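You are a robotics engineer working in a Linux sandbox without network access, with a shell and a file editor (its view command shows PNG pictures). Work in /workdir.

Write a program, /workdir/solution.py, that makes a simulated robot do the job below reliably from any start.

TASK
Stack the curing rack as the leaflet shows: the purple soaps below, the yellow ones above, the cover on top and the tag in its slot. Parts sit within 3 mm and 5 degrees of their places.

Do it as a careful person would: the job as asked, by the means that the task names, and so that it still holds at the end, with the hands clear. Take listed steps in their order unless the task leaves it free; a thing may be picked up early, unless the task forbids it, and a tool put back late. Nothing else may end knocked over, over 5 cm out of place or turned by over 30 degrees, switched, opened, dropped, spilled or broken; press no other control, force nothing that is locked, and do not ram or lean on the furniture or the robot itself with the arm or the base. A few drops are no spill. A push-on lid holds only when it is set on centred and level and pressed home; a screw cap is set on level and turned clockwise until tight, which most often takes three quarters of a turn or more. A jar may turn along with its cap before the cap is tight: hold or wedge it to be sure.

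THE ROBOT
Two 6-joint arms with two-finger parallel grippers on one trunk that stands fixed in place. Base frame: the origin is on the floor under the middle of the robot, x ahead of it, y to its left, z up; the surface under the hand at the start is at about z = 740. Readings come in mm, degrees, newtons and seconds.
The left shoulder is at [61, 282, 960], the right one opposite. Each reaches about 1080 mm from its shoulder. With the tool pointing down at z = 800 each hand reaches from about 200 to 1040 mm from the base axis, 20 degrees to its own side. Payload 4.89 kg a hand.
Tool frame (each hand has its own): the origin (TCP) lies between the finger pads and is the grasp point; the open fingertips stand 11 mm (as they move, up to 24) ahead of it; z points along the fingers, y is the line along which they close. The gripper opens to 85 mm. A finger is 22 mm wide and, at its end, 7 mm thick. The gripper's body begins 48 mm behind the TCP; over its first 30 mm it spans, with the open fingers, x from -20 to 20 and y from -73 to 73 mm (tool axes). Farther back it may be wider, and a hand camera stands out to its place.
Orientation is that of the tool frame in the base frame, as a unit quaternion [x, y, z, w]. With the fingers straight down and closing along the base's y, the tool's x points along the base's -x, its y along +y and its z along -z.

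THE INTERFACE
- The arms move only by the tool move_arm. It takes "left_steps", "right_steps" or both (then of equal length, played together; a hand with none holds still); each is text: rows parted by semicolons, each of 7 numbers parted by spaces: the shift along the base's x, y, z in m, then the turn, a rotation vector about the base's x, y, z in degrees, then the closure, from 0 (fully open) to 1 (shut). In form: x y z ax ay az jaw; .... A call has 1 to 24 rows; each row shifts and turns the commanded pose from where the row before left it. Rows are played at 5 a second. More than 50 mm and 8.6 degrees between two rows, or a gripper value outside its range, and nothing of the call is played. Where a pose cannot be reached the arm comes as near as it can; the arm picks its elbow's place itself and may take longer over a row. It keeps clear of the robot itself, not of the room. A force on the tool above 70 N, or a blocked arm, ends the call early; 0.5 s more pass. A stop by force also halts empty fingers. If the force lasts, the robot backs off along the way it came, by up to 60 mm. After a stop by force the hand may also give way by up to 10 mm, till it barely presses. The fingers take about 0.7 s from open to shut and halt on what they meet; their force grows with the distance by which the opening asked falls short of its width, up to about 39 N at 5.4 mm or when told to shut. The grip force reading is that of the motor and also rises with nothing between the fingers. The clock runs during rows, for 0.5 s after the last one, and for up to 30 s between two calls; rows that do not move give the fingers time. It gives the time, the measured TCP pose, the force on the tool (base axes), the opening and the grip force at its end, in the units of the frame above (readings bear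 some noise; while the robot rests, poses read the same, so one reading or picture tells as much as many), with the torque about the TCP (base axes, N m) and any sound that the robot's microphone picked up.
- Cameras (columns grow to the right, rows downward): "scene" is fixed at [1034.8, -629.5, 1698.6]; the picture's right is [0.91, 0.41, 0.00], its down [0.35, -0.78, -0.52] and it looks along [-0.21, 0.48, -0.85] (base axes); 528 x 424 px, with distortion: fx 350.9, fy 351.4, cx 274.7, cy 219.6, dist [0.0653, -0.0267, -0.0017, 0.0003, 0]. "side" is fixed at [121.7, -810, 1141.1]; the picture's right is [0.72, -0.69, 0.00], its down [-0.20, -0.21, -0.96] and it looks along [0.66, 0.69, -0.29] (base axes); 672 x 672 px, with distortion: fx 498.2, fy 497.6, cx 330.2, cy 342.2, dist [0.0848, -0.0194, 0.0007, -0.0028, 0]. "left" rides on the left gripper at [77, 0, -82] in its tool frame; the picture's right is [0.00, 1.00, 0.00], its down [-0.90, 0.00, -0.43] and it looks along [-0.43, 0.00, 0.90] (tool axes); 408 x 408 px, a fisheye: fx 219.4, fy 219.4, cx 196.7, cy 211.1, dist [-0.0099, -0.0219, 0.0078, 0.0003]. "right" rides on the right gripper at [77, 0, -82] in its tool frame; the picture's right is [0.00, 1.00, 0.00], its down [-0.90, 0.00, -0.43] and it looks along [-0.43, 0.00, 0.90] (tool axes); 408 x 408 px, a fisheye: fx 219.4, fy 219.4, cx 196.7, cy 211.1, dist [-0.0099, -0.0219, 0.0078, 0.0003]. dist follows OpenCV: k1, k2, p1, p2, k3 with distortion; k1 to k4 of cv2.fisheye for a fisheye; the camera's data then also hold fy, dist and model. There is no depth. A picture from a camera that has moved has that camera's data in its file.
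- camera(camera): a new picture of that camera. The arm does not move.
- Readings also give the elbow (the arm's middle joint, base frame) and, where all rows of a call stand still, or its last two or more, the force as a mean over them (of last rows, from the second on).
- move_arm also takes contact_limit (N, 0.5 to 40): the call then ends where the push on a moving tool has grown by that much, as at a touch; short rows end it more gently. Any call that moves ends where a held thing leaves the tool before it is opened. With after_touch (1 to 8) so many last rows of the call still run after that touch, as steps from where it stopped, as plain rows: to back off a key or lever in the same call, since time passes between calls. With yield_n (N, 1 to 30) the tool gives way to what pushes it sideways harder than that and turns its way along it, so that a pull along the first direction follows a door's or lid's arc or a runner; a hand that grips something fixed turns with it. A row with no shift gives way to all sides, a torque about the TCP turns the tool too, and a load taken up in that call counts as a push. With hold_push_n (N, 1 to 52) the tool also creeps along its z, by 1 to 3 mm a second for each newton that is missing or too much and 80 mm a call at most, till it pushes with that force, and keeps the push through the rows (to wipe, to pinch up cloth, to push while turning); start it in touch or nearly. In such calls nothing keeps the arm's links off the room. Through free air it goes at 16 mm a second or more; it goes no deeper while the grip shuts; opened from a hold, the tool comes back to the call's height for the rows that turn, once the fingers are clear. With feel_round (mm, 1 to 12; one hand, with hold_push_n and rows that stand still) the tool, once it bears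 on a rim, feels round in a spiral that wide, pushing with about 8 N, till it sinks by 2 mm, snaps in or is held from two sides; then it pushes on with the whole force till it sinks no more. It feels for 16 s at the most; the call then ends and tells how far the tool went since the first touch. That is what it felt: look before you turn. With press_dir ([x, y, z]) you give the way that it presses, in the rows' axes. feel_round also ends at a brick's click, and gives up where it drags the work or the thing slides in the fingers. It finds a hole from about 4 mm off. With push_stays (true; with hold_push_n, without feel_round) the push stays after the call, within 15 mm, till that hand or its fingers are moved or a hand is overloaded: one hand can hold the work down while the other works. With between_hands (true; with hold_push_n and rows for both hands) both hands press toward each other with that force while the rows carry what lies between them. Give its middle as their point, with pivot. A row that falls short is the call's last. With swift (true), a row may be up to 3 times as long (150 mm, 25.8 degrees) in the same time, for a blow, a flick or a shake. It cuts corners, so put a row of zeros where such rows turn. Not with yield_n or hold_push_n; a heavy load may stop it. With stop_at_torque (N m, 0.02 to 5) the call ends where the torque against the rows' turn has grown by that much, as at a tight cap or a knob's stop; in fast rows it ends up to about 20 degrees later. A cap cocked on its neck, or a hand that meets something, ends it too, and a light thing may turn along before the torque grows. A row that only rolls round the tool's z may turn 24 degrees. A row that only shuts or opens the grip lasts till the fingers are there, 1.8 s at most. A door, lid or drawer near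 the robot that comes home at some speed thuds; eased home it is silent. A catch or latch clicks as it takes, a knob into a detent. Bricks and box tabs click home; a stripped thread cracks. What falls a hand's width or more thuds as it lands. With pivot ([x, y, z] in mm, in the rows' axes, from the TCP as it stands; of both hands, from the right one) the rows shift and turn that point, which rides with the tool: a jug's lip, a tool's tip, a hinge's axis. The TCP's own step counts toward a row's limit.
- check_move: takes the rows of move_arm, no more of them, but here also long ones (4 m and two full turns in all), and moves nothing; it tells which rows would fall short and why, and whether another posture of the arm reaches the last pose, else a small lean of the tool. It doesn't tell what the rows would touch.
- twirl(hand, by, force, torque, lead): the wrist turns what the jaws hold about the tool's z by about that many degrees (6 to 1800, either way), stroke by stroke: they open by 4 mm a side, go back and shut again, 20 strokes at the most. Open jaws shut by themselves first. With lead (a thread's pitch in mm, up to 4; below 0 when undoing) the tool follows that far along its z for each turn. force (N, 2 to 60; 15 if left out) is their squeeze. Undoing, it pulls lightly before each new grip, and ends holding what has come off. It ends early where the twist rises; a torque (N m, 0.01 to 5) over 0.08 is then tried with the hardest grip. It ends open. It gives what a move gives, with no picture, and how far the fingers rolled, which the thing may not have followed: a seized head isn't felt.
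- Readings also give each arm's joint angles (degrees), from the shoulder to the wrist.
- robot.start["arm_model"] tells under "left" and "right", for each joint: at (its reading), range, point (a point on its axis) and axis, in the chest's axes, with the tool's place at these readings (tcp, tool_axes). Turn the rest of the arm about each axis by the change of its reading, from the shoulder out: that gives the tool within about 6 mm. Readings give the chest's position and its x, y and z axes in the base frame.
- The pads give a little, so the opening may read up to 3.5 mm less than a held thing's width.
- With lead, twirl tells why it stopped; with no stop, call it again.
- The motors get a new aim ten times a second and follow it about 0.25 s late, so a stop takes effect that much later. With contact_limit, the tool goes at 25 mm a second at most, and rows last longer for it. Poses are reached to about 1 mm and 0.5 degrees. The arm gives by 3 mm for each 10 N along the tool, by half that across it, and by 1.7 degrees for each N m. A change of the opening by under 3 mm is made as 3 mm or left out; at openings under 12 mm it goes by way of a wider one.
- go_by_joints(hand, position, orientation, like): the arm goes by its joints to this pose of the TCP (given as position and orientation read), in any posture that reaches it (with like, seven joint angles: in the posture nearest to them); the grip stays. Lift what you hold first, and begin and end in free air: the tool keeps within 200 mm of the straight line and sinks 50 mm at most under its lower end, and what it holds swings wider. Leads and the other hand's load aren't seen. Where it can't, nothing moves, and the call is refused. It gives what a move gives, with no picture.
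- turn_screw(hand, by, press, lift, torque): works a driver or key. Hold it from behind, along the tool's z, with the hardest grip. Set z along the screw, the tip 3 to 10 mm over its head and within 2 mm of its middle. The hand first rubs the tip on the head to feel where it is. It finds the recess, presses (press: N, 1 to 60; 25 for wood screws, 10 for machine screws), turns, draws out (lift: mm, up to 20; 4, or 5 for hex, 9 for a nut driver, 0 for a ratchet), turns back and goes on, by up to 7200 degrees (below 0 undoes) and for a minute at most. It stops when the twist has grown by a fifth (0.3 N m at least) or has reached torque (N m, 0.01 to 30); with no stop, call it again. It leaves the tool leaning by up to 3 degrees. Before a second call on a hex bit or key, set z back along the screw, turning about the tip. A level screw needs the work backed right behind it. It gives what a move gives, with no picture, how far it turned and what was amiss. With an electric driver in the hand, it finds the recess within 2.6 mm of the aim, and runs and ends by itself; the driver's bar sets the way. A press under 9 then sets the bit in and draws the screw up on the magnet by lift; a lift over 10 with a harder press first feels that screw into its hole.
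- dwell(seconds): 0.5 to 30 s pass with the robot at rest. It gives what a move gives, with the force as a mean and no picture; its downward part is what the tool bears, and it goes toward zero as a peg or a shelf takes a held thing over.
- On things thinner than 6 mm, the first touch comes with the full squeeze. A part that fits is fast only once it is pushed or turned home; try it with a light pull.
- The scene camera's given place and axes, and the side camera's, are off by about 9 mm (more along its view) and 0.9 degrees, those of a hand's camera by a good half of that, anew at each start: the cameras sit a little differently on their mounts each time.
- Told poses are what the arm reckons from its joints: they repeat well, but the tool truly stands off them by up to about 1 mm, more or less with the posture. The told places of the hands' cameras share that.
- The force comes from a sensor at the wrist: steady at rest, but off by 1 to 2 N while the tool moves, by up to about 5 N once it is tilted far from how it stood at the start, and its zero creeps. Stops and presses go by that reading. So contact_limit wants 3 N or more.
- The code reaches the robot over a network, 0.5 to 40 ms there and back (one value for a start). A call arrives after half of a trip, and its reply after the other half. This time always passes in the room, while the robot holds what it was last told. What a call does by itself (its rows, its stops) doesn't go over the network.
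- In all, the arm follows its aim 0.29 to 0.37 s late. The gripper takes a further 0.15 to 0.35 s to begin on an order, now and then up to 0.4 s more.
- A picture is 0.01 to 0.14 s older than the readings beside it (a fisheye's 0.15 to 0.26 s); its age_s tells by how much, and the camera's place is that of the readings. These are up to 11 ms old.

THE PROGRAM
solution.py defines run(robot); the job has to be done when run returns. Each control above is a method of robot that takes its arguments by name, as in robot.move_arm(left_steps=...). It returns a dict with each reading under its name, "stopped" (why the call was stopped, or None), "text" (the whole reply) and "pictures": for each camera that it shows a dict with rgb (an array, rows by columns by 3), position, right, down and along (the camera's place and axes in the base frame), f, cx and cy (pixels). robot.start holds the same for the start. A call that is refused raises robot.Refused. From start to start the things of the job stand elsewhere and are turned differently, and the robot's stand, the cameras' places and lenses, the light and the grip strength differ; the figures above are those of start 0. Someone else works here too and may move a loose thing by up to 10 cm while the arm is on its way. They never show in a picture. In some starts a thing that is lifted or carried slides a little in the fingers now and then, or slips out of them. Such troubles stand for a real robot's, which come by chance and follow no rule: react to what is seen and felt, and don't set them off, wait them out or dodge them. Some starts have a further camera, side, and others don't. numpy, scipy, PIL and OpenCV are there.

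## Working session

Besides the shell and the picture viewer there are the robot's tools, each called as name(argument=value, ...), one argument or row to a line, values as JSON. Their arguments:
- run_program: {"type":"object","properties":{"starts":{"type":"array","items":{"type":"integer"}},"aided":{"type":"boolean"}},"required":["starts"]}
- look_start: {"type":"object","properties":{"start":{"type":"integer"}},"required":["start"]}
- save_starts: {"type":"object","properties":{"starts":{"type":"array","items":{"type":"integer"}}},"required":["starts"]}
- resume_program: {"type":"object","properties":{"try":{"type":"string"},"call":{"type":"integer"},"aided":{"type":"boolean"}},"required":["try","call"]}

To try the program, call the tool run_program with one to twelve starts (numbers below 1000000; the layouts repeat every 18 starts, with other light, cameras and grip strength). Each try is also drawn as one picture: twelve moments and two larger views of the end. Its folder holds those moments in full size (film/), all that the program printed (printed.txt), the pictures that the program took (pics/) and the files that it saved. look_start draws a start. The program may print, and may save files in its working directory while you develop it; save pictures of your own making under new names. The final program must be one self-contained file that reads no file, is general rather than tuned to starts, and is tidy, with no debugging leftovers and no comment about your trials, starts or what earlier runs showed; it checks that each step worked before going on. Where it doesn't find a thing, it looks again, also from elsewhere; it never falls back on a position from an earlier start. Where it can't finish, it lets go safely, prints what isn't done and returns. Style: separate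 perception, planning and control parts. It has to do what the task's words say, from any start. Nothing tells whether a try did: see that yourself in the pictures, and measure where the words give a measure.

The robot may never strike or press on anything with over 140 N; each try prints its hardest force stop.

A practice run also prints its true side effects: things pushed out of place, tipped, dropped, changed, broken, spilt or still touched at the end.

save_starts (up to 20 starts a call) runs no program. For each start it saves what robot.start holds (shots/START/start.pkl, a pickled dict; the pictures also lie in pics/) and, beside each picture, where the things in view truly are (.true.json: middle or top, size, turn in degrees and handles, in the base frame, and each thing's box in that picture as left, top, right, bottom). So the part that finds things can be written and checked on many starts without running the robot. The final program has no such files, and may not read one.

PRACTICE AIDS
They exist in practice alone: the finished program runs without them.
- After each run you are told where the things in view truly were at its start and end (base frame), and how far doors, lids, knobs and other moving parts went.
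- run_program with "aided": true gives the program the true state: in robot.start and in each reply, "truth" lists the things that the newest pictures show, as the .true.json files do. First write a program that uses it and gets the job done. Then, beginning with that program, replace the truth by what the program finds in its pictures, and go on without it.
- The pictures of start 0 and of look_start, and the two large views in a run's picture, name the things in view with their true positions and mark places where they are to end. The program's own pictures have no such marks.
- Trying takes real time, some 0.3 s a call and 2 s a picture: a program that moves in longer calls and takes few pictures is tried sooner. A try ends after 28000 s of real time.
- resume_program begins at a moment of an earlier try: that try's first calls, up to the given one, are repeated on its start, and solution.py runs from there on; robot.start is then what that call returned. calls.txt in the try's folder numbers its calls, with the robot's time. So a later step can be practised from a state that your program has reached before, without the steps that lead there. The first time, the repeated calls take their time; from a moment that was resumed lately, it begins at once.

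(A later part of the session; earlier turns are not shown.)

```bash
cd /workdir && cat dev/build.sh && cat dev/e8.py && wc -l src/*.py && diff -r src tmp/src_037 && echo same
```

```text
#!/bin/bash
cd /workdir; cat src/*.py > solution.py; [ "$1" = final ] || sed "s/@@INJECT@@/$(cat dev/inject.txt)/" dev/tail.py >> solution.py; python3 -c "import ast;ast.parse(open('solution.py').read())"; wc -l solution.py

def run(robot):
    arm=Arm(robot,'left'); top=arm.tool.copy(); arm.closure=1.0 if arm.opening<30 else arm.closure
    def heard(tag):
        t=arm.readings['text']
        if 'heard' in t: print(tag,t[t.index('heard'):][:40]); return True
    print('start',arm.tool[:3,3],arm.opening,arm.reading('ft_force'),arm.reading('ft_torque'),arm.reading('grasp_force'))
    low=arm.tool.copy()
    arm.slide(lifted(arm.aim),step=5); heard('first lift'); print(arm.reading('ft_force'),arm.reading('ft_torque'),arm.opening)
    arm.play([arm.aim]*5); heard('after')
    24 src/00_head.py
   150 src/10_geometry.py
   399 src/20_models.py
   781 src/30_perception.py
   443 src/40_planning.py
   173 src/50_control.py
   349 src/60_job.py
  2319 total
same
```

```bash
cd /workdir && cat src/60_job.py
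```

```text
# ======================================================================================
# Control: looking round, taking and placing, and the job as a whole
# ======================================================================================

def locate_mat(robot, arms):
    """The mat's pose from the first pictures, else from new ones with the hands tilted this way and that."""
    pictures = robot.start["pictures"]
    views = [View(picture, arms[name].mount, arms[name].tool) if name in HANDS else View(picture, Mount())
             for name, picture in pictures.items()]
    for spin in (25 * X, -25 * X, -25 * Y, 25 * Y):
        pose = find_mat(views)
        if pose is not None:
            return pose
        for arm in arms.values():
            home = arm.aim
            arm.slide(moved(home, spin=spin))
            views.append(arm.view())
            arm.slide(home)
    return find_mat(views)


class Lookout:
    """Takes the pictures that keep the belief about the bench true."""

    def __init__(self, crew):
        self.crew, self.bench = crew, crew.bench
        self.rounds = itertools.count()
        self.doubted = []

    def survey(self):
        """Views of the whole bench; each time they are taken from other places than the time before."""
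        crew, mat, views = self.crew, self.bench.mat.pose, []
        height = max([290] + [part.top - mat[2, 3] + 170 for part in self.bench.parts])
        ys, rows = [((400, 240, 80, -80, -240, -400), ((-230, -90), (40, 60))),
                    ((460, 320, 160, 10, -160, -320, -480), ((-40, -130), (110, 160)))][next(self.rounds) % 2]
        stations = [((x, y, height), (aim, 0.95 * y, 0)) for n, y in enumerate(ys) for x, aim in rows[::(-1) ** n]]
        for arm in crew.arms.values():
            mine = [(apply(mat, eye), apply(mat, target)) for eye, target in stations
                    if crew.nearer(apply(mat, (0, eye[1], 0))) is arm]
            if mine:
                crew.park(crew.other(arm))
            views += filter(None, (crew.look(arm, eye, target) for eye, target in mine))
        return views

    def calibrate(self, arm, base, views):
        """Looks at the base with the hand turned this way and that, to learn how its camera sits."""
        self.crew.park(self.crew.other(arm))
        more = []
        for twist in (-120, -75, -30, 15, 60, 105):
            eye = base.position + turn(twist * Z) @ (-70 if twist % 2 else -20, 0, 230)
            more += filter(None, [self.crew.look(arm, eye, base.position, twists=(twist, twist - 20, twist + 20))])
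        own = best_views(base, more + [view for view in views if view.mount is arm.mount], 10)
        arm.mount.calibrated = len(own) > 4 and calibrate(arm.mount, Part(BASE, base.pose), own) > 0.6
        return more

    def get_acquainted(self):
        """Calibrates the hands' cameras and finds the kit; it looks again while anything is lacking."""
        bench = self.bench
        for _ in range(3):
            views = self.survey()
            used = [arm for arm in self.crew.arms.values() if any(view.mount is arm.mount for view in views)]
            raw = [arm for arm in used if not arm.mount.calibrated]
            if raw:
                bench.parts, bench.stands = [], []
                for pose in proposals(BASE, volume_over(bench, views))[:1]:
                    for arm in raw:
                        views += self.calibrate(arm, Part(BASE, pose), views)
                follow_mat(bench, views)
            take_stock(bench, views)
            if not bench.lacking() and all(arm.mount.calibrated for arm in used):
                return

    def look_round(self):
        """Finds everything anew; it looks a second time, from elsewhere, if anything is lacking."""
        views = []
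        for _ in range(2):
            views = self.survey() + views
            take_stock(self.bench, views)
            if not self.bench.lacking():
                return

    def follow(self, part, seen):
        if not seen.plausible:
            raise Trouble(f"the {part.shape.name} is not where it was")
        self.bench.shift(part, seen.pose)

    def check_part(self, part, view, doubt):
        """Measures where a loose part lies, which is known to within about so many mm."""
        self.follow(part, sight_near(part, view, self.bench.things(), doubt))

    def check_rack(self, deck, view):
        """Measures where the rack stands, if the view shows enough of its top deck."""
        if len(visible_edges(deck, view, self.bench.things())[0]) > 90:
            self.follow(deck, sight(deck, [view], self.bench.things(), (2.5, 2.5, 0.5, 0.05, 0.05, 1)))

    def preview(self, arm, tool):
        """Measures the rack with the empty hand, from over the pose in which a deck will hide it."""
        self.crew.travel(arm, over_rack(self.crew.space(arm), self.bench, tool, 70))
        self.check_rack(self.bench.top_deck(), arm.view())

    def check_surroundings(self, view, without):
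        """Makes sure that no loose thing near the hand has been moved."""
        for part in self.bench.loose():
            near = norm((part.position - view.tool[:3, 3])[:2]) < 220
            if near and part not in self.doubted + [without] and gone(part, [view], self.bench.things()):
                self.doubted.append(part)
                raise Trouble(f"a {part.shape.name} nearby has been moved")

    def check_load(self, arm, view):
        """Measures how the part lies in the hand. The tag held by its faces shows too little of itself for that."""
        part = arm.load
        if arm.opening > 5:
            seen = sight_in_hand(part, view, self.bench.things())
            if seen.colour < 0.2:
                raise Trouble(f"the {part.shape.name} can't be made out in the hand")
            part.pose = seen.pose
            arm.carry(part)

    def check_seated(self, part, arm):
        """Makes sure that a part which has been let go sits where it should."""
        view = arm.view()
        seen = sight(part, [view], self.bench.things(), (2, 2, 2, 2, 2, 2))
        if seen.convincing and astray(part, seen.pose):
            part.pose = seen.pose
            raise Trouble(f"the {part.shape.name} sits off its place")
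        if not seen.convincing and seen.colour < 0.5:
            raise Trouble(f"the {part.shape.name} did not stay in its place")

    def review(self, seats):
        """Looks at the rack from both sides of its front, and makes sure that these seats are still filled."""
        crew, base, views = self.crew, self.bench.base, []
        arm, top = crew.nearer(base.position), self.bench.top_deck().top - base.position[2]
        crew.park(crew.other(arm))
        for side in (1, -1):
            eye, target = apply(base.pose, [(-170, 110 * side, top / 2 + 190), (0, 20 * side, top / 2 + 20)])
            views += filter(None, [crew.look(arm, eye, target)])
        follow_rack(self.bench, views)
        for seat in review_seats(self.bench, views, seats):
            raise Trouble(f"the seat of {seat.name} is not filled as it should be")


class Job:
    """Takes the parts and sets them in their places, and recovers from what goes wrong."""

    TOUCH = 6.0
    PATIENCE = 6

    def __init__(self, arms, bench):
        self.arms, self.bench = arms, bench
        self.crew = Crew(arms, bench)
        self.lookout = Lookout(self.crew)
        self.origin, self.tried, self.reviewed = None, [], False

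    def approach(self, arm, part, hold):
        """Brings the open hand over a part. False where it lies too far from the plan for that hold."""
        crew, planned = self.crew, part.pose

        def as_planned():
            distance, angle = misfit(part, planned)
            return distance < 4.5 and angle < 2.5

        if arm.opening < FULL_OPENING - 3:
            arm.set_opening(FULL_OPENING)
        crew.travel(arm, over_part(crew.space(arm), self.bench, part, hold.tool))
        view = arm.view()
        self.lookout.check_part(part, view, 4.0)
        self.lookout.check_surroundings(view, part)
        if not as_planned():
            return False
        if hold.opening < arm.opening - 3:
            arm.set_opening(hold.opening)
        crew.travel(arm, clear_of(part, part.pose @ inverse(planned) @ hold.tool, 8))
        self.lookout.check_part(part, arm.view(), 2.0)
        return as_planned()

    def grasp(self, arm, part, hold):
        """Goes down over a part, shuts the fingers, which centre it between them, and lifts it."""
        nominal = inverse(hold.tool) @ hold.pose
        goal, thin = part.pose @ inverse(nominal), lies_thin(part.shape, part.pose)
        self.crew.slide(arm, moved(goal, 3 * thin * Z), step=4, limit=self.TOUCH + 2)
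        if thin:
            arm.slide(moved(goal, -8 * Z), step=1, limit=self.TOUCH - 2)
            arm.slide(moved(arm.aim, (fingertip(arm.opening) - fingertip(hold.grasp.width)) * goal[:3, 2]))
        shift, spin = difference(nominal, inverse(arm.tool) @ part.pose)
        arm.set_opening(0)
        width = arm.opening
        if arm.shut or not -3.5 < width - hold.grasp.width < 2.5:
            arm.set_opening(hold.opening)
            raise Trouble(f"the fingers closed to {width} mm on the {part.shape.name}")
        arm.load, arm.grip = part, moved(nominal, shift * (1, 0, 1), spin * (0, 1, 0))
        self.origin = hold._replace(pose=arm.tool @ arm.grip)
        self.crew.slide(arm, lifted(arm.aim), step=5)

    def lower(self, arm, pose, depth, offsets, leeway):
        """Lowers the load till it touches, at each offset from a pose in turn. True once it has gone in."""
        for offset in offsets:
            above = arm.holding_at(pose, offset + (depth + 3) * Z)
            self.crew.slide(arm, above, step=3, limit=self.TOUCH + 2)
            arm.trim(above)
            touched = arm.slide(moved(arm.aim, -(depth + 12) * Z), step=1.5, limit=self.TOUCH)
            height = arm.load.position[2] - pose[2, 3]
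            if touched and height < leeway:
                return True
            self.crew.slide(arm, moved(arm.aim, (depth + 3 - height) * Z), step=3)
        return False

    def gauge(self, arm, pose, depth):
        """Touches the tag down on the rim beside its slot, to learn how far it has slid down in the fingers."""
        tag, above = arm.load, arm.holding_at(pose, SLOT_RIM * pose[:3, 0] + (depth + 18) * Z)
        self.crew.slide(arm, above, step=4, limit=self.TOUCH + 2)
        if arm.slide(moved(above, -24 * Z), step=1.5, limit=self.TOUCH) is None:
            raise Trouble("the tag meets nothing beside its slot")
        tag.pose = moved(tag.pose, (pose[2, 3] + depth - 0.5 - tag.position[2]) * Z)
        arm.carry(tag)
        self.crew.slide(arm, moved(arm.aim, 6 * Z), step=3)

    def release(self, arm, pose, opening):
        part = arm.load
        arm.carry(None)
        arm.set_opening(opening)
        part.pose = pose
        self.crew.slide(arm, clear_of(part, arm.aim, 20), step=6)

    def seat(self, arm, seat, facing, opening):
        """Brings the load over its seat, lines it up by sight and feels it in."""
        crew, lookout, part, deck = self.crew, self.lookout, arm.load, self.bench.deck_of(seat)

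        def place():
            return self.bench.place_of(seat) @ facing

        def look():
            view = arm.view()
            lookout.check_load(arm, view)
            if part.shape is not COVER:
                lookout.check_rack(deck, view)

        for offsets, leeway in probes(part.shape, place()):
            crew.travel(arm, over_rack(crew.space(arm), self.bench, arm.holding_at(place())))
            look()
            crew.travel(arm, arm.holding_at(place(), (seat.depth + 18) * Z))
            if part.shape is TAG:
                self.gauge(arm, place(), seat.depth)
            crew.slide(arm, arm.holding_at(place(), (seat.depth + 6) * Z), step=4, limit=self.TOUCH + 2)
            look()
            if self.lower(arm, place(), seat.depth, offsets, leeway):
                break
            crew.slide(arm, arm.holding_at(place(), (seat.depth + 18) * Z), step=4)
        else:
            raise Trouble(f"the {part.shape.name} does not go in")
        self.release(arm, place(), opening)
        lookout.check_seated(part, arm)
        self.bench.seated[seat] = part

    def set_down(self, arm, pose, opening):
        """Sets the load down on the bench, or back into its holder, and lets go when it bears on something."""
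        holder = any(norm(stand.position - pose[:3, 3]) < 10 for stand in self.bench.stands)
        depth, inside = HOLDER_DEPTH if holder else 0.0, False
        self.crew.travel(arm, arm.holding_at(pose, (depth + 30) * Z))
        with contextlib.suppress(Trouble):
            self.lookout.check_load(arm, arm.view())
            inside = holder and any(self.lower(arm, pose, depth, *probe) for probe in probes(arm.load.shape, pose)[1:])
        if not inside:
            arm.slide(arm.holding_at(pose, 12 * Z), step=4, limit=self.TOUCH)
            arm.slide(arm.holding_at(pose, -12 * Z), step=1.5, limit=self.TOUCH)
        self.release(arm, pose, opening)

    def step(self):
        """Makes one move towards filling the seats that are next."""
        seats = self.bench.waiting()
        if seats[0].shape in DECKS and not self.reviewed:
            self.lookout.review(self.bench.open_seats())
            self.reviewed = True
        kinematics = {hand: arm.kinematics for hand, arm in self.arms.items()}
        usable = [hand for hand, arm in self.arms.items() if arm.mount.calibrated]
        move = Planner(self.bench, kinematics, usable, self.tried).next_move(seats) if self.bench.base else None
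        if move is None:
            raise Trouble(f"no {seats[0].shape.name} can be brought to its place")
        arm = self.arms[move.pick.hand]
        self.crew.park(self.crew.other(arm))
        self.tried.append(move.pick)
        if move.seat and move.seat.shape in DECKS:
            self.lookout.preview(arm, move.place.tool)
        if self.approach(arm, move.part, move.pick):
            self.grasp(arm, move.part, move.pick)
            facing = inverse(move.place.pose) @ move.place.tool @ inverse(move.pick.tool) @ move.pick.pose
            if move.seat:
                self.seat(arm, move.seat, facing, move.place.opening)
            else:
                self.set_down(arm, move.place.pose @ facing, move.place.opening)
        self.tried.pop()

    def free_hands(self):
        """Puts back what a hand still holds, and lifts the hands clear."""
        for arm in self.arms.values():
            if arm.load is not None and not arm.shut:
                with contextlib.suppress(Trouble):
                    self.crew.withdraw(arm)
                    self.set_down(arm, self.origin.pose, self.origin.opening)
            if arm.load is not None and not arm.shut:
                with contextlib.suppress(Trouble):
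                    arm.slide(moved(arm.aim, (BENCH_HEIGHT - arm.aim[2, 3]) * Z), step=3, limit=self.TOUCH)
                    self.release(arm, arm.load.pose, self.origin.opening)
            if arm.load is not None:
                self.bench.forget(arm.load)
                arm.carry(None)
            self.crew.withdraw(arm)
            if arm.opening < FULL_OPENING - 3:
                arm.set_opening(FULL_OPENING)

    def work(self):
        """Fills seat after seat, till all are filled or too many moves in a row have brought no progress."""
        prepare, most, futile = self.lookout.get_acquainted, 0, 0
        while self.bench.waiting() and futile < self.PATIENCE:
            try:
                if prepare:
                    prepare()
                    prepare = None
                if self.bench.waiting():
                    self.step()
                if not self.bench.waiting():
                    self.lookout.review(STEPS[0] + STEPS[-1])
                futile += 0.25
            except Trouble as trouble:
                print(f"Trouble: {trouble}.")
                futile += 1
                self.free_hands()
                prepare, self.reviewed = prepare or self.lookout.look_round, False
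            if len(self.bench.seated) > most:
                most, futile = len(self.bench.seated), 0
                self.lookout.doubted, self.tried, self.reviewed = [], [], False


def run(robot):
    arms = {hand: Arm(robot, hand) for hand in HANDS}
    empty = [seat for seats in STEPS for seat in seats]
    try:
        mat = locate_mat(robot, arms)
        if mat is None:
            raise Trouble("the mat with the kit is not in sight")
        job = Job(arms, Bench(mat))
        try:
            job.work()
        finally:
            empty = [seat for seat in empty if seat not in job.bench.seated]
        for arm in arms.values():
            job.crew.park(arm)
    except Trouble as trouble:
        print(f"Trouble: {trouble}.")
    print("Not done: " + ", ".join(seat.name for seat in empty) + "." if empty else "The rack is stacked.")
```

```bash
cd /workdir && cat src/50_control.py && sed -n 250,266p runs/037_start218/calls.txt | cut -c1-300
```

```text
# ======================================================================================
# Control: one arm's motions and pictures
# ======================================================================================

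class Arm:
    """Moves one hand, keeps track of its commanded pose and takes its pictures."""

    MOST_ROWS = 24

    def __init__(self, robot, hand):
        self.robot, self.hand, self.readings = robot, hand, robot.start
        chest = frame(robot.start["chest position"], np.array(robot.start["chest axes"], float).T)
        self.kinematics = Kinematics(robot.start["arm_model"][hand], chest)
        self.mount = Mount()
        self.aim = self.tool
        self.closure = float(np.clip(1 - self.opening / FULL_OPENING, 0, 1))
        self.load, self.grip = None, None

    def reading(self, name):
        return np.array(self.readings[f"{self.hand}_{name}"], float)

    @property
    def tool(self):
        return frame(self.reading("position"), Rotation.from_quat(self.reading("orientation")).as_matrix())

    @property
    def opening(self):
        return float(self.reading("grip_width"))

    @property
    def shut(self):
        """Whether the fingers have closed on nothing."""
        return self.opening < 0.8

    def carry(self, part):
        """From now on the part goes with the hand, as it lies in it now."""
        self.load, self.grip = part, None if part is None else inverse(self.tool) @ part.pose

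    def play(self, poses, **options):
        """Plays a row for each pose, more for a long step. Returns why the robot stopped early, or None."""
        marks = []
        for last, pose in zip([self.aim] + poses, poses):
            shift, spin = difference(last, pose)
            count = 1 + int(max(norm(shift) / 48, norm(spin) / 8.4))
            marks += [between(last, pose, (n + 1) / count) for n in range(count)]
        for first in range(0, len(marks), self.MOST_ROWS):
            rows, aim = [], self.aim
            for mark in marks[first:first + self.MOST_ROWS]:
                shift, spin = difference(aim, mark)
                shift, spin = shift.round(1), spin.round(2)  # as finely as the robot takes them
                rows.append(" ".join(f"{value:.4f}" for value in (*shift / 1000, *spin, self.closure)))
                aim = moved(aim, shift, spin)
            try:
                self.readings = self.robot.move_arm(**{f"{self.hand}_steps": ";".join(rows)}, **options)
            except self.robot.Refused as refusal:
                raise Trouble(f"a move of the {self.hand} arm was refused: {refusal}")
            shift, spin = difference(aim, self.tool)
            stopped = self.readings["stopped"] or ("it fell short" if norm(shift) > 8 or norm(spin) > 4 else None)
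            self.aim = self.tool if stopped else aim
            if self.load is not None:
                self.load.pose = self.tool @ self.grip
                if self.shut:
                    raise Trouble(f"the {self.load.shape.name} slipped out of the fingers")
            if stopped:
                return stopped
        return None

    def follow(self, legs):
        """Travels along legs of closely spaced poses, easing in and out of each."""
        poses, last = [], self.aim
        for leg in legs:
            marks = [last] + leg
            count = int(np.ceil(len(leg) * (0.85 if self.load is None else 1.2))) + 1
            for share in np.linspace(0, 1, count + 1)[1:]:
                along = len(leg) * (1 - np.cos(np.pi * share)) / 2
                n = min(int(along), len(leg) - 1)
                poses.append(between(marks[n], marks[n + 1], along - n))
            last = leg[-1]
            poses.append(last)
        return self.play(poses + [last] * 2)

    def slide(self, goal, step=12.0, limit=None):
        """Goes straight to a pose, so many mm a row; with a limit it stops at a touch of that force."""
        shift, spin = difference(self.aim, goal)
        count = max(1, int(np.ceil(max(norm(shift) / step, norm(spin) / 3))))
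        poses = [between(self.aim, goal, share) for share in np.linspace(0, 1, count + 1)[1:]]
        return self.play(poses + [goal] * 2, **({} if limit is None else {"contact_limit": limit}))

    def trim(self, goal):
        """Takes out what the arm has fallen short of a pose."""
        shift, spin = difference(self.tool, goal)
        if norm(shift) > 0.35 or norm(spin) > 0.25:
            self.play([moved(self.aim, shift, spin)] * 3)

    def set_opening(self, opening):
        self.closure = float(np.clip((FULL_OPENING - opening) / 85.6, 0, 1)) if opening > 0 else 1.0
        self.play([self.aim] * 5)

    def holding_at(self, pose, shift=(0, 0, 0)):
        """The pose of the tool that brings its load to a pose, or to a shift from there."""
        return moved(pose, shift) @ inverse(self.grip)

    def view(self):
        picture = self.robot.camera(camera=self.hand)["pictures"][self.hand]
        return View(picture, self.mount, self.tool, self.opening)


class Crew:
    """Gets the two arms about among the things on the bench."""

    def __init__(self, arms, bench):
        self.arms, self.bench = arms, bench

    def other(self, arm):
        return next(other for other in self.arms.values() if other is not arm)

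    def nearer(self, point):
        return min(self.arms.values(), key=lambda arm: norm((arm.kinematics.shoulder - point)[:2]))

    def space(self, arm):
        other = self.other(arm)
        obstacles = Boxes.join([self.bench.obstacles([arm.load]), other.kinematics.body(other.tool, other.opening)])
        load = None if arm.load is None else arm.load.shape.hull.at(arm.grip)
        return Space(arm.kinematics, obstacles, gripper(round(arm.opening)), load)

    def way(self, arm, goal):
        """The legs of a free way to a pose, if need be by the arm's parking pose; None where there is none."""
        space, floor = self.space(arm), self.bench.safe_height()
        legs = space.way(arm.aim, goal, floor)
        if legs is None:
            home = parking(arm.kinematics, self.bench)
            out, back = space.way(arm.aim, home, floor), space.way(home, goal, floor)
            legs = None if out is None or back is None else out + back
        return legs

    def travel(self, arm, goal, legs=None):
        legs = legs or self.way(arm, goal)
        if legs is None:
            raise Trouble(f"the {arm.hand} arm has no free way")
        stopped = arm.follow(legs) if legs else None
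        if stopped:
            raise Trouble(f"the {arm.hand} arm was stopped on its way: {stopped}")

    @staticmethod
    def slide(arm, goal, **options):
        stopped = arm.slide(goal, **options)
        if stopped:
            raise Trouble(f"the {arm.hand} hand was stopped: {stopped}")

    def withdraw(self, arm):
        """Lifts a hand out from between the things."""
        space, up = self.space(arm), lifting_way(arm.aim)
        least = space.above(arm.aim, self.bench.safe_height() + 20) - arm.aim[2, 3]
        rises = (rise for rise in range(0, 150, 10) if rise >= least and space.gap(moved(arm.aim, rise * up)) >= 15)
        rise = next(rises, 100)
        if rise:
            arm.slide(moved(arm.aim, rise * up), step=8)

    def park(self, arm):
        pose = parking(arm.kinematics, self.bench)
        if max(map(norm, difference(arm.aim, pose))) > 10:
            self.travel(arm, pose)

    def look(self, arm, eye, target, **options):
        """A view of a target from about a place, or None where the arm has no such viewpoint."""
        pose = viewpoint(self.space(arm), arm.aim, eye, target, **options)
        legs = None if pose is None else self.way(arm, pose)
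        if legs is None:
            return None
        self.travel(arm, pose, legs)
        return arm.view()


250 633.8 s move_arm
251 633.8 s camera
252 636.5 s move_arm
253 642.0 s move_arm
254 646.2 s move_arm
255 646.3 s camera
256 648.7 s move_arm
257 651.8 s move_arm
258 651.8 s camera
259 654.6 s move_arm
260 656.7 s move_arm
261 659.0 s move_arm
262 664.5 s move_arm
263 670.0 s move_arm
264 672.7 s move_arm
265 672.7 s camera
266 676.0 s move_arm
```

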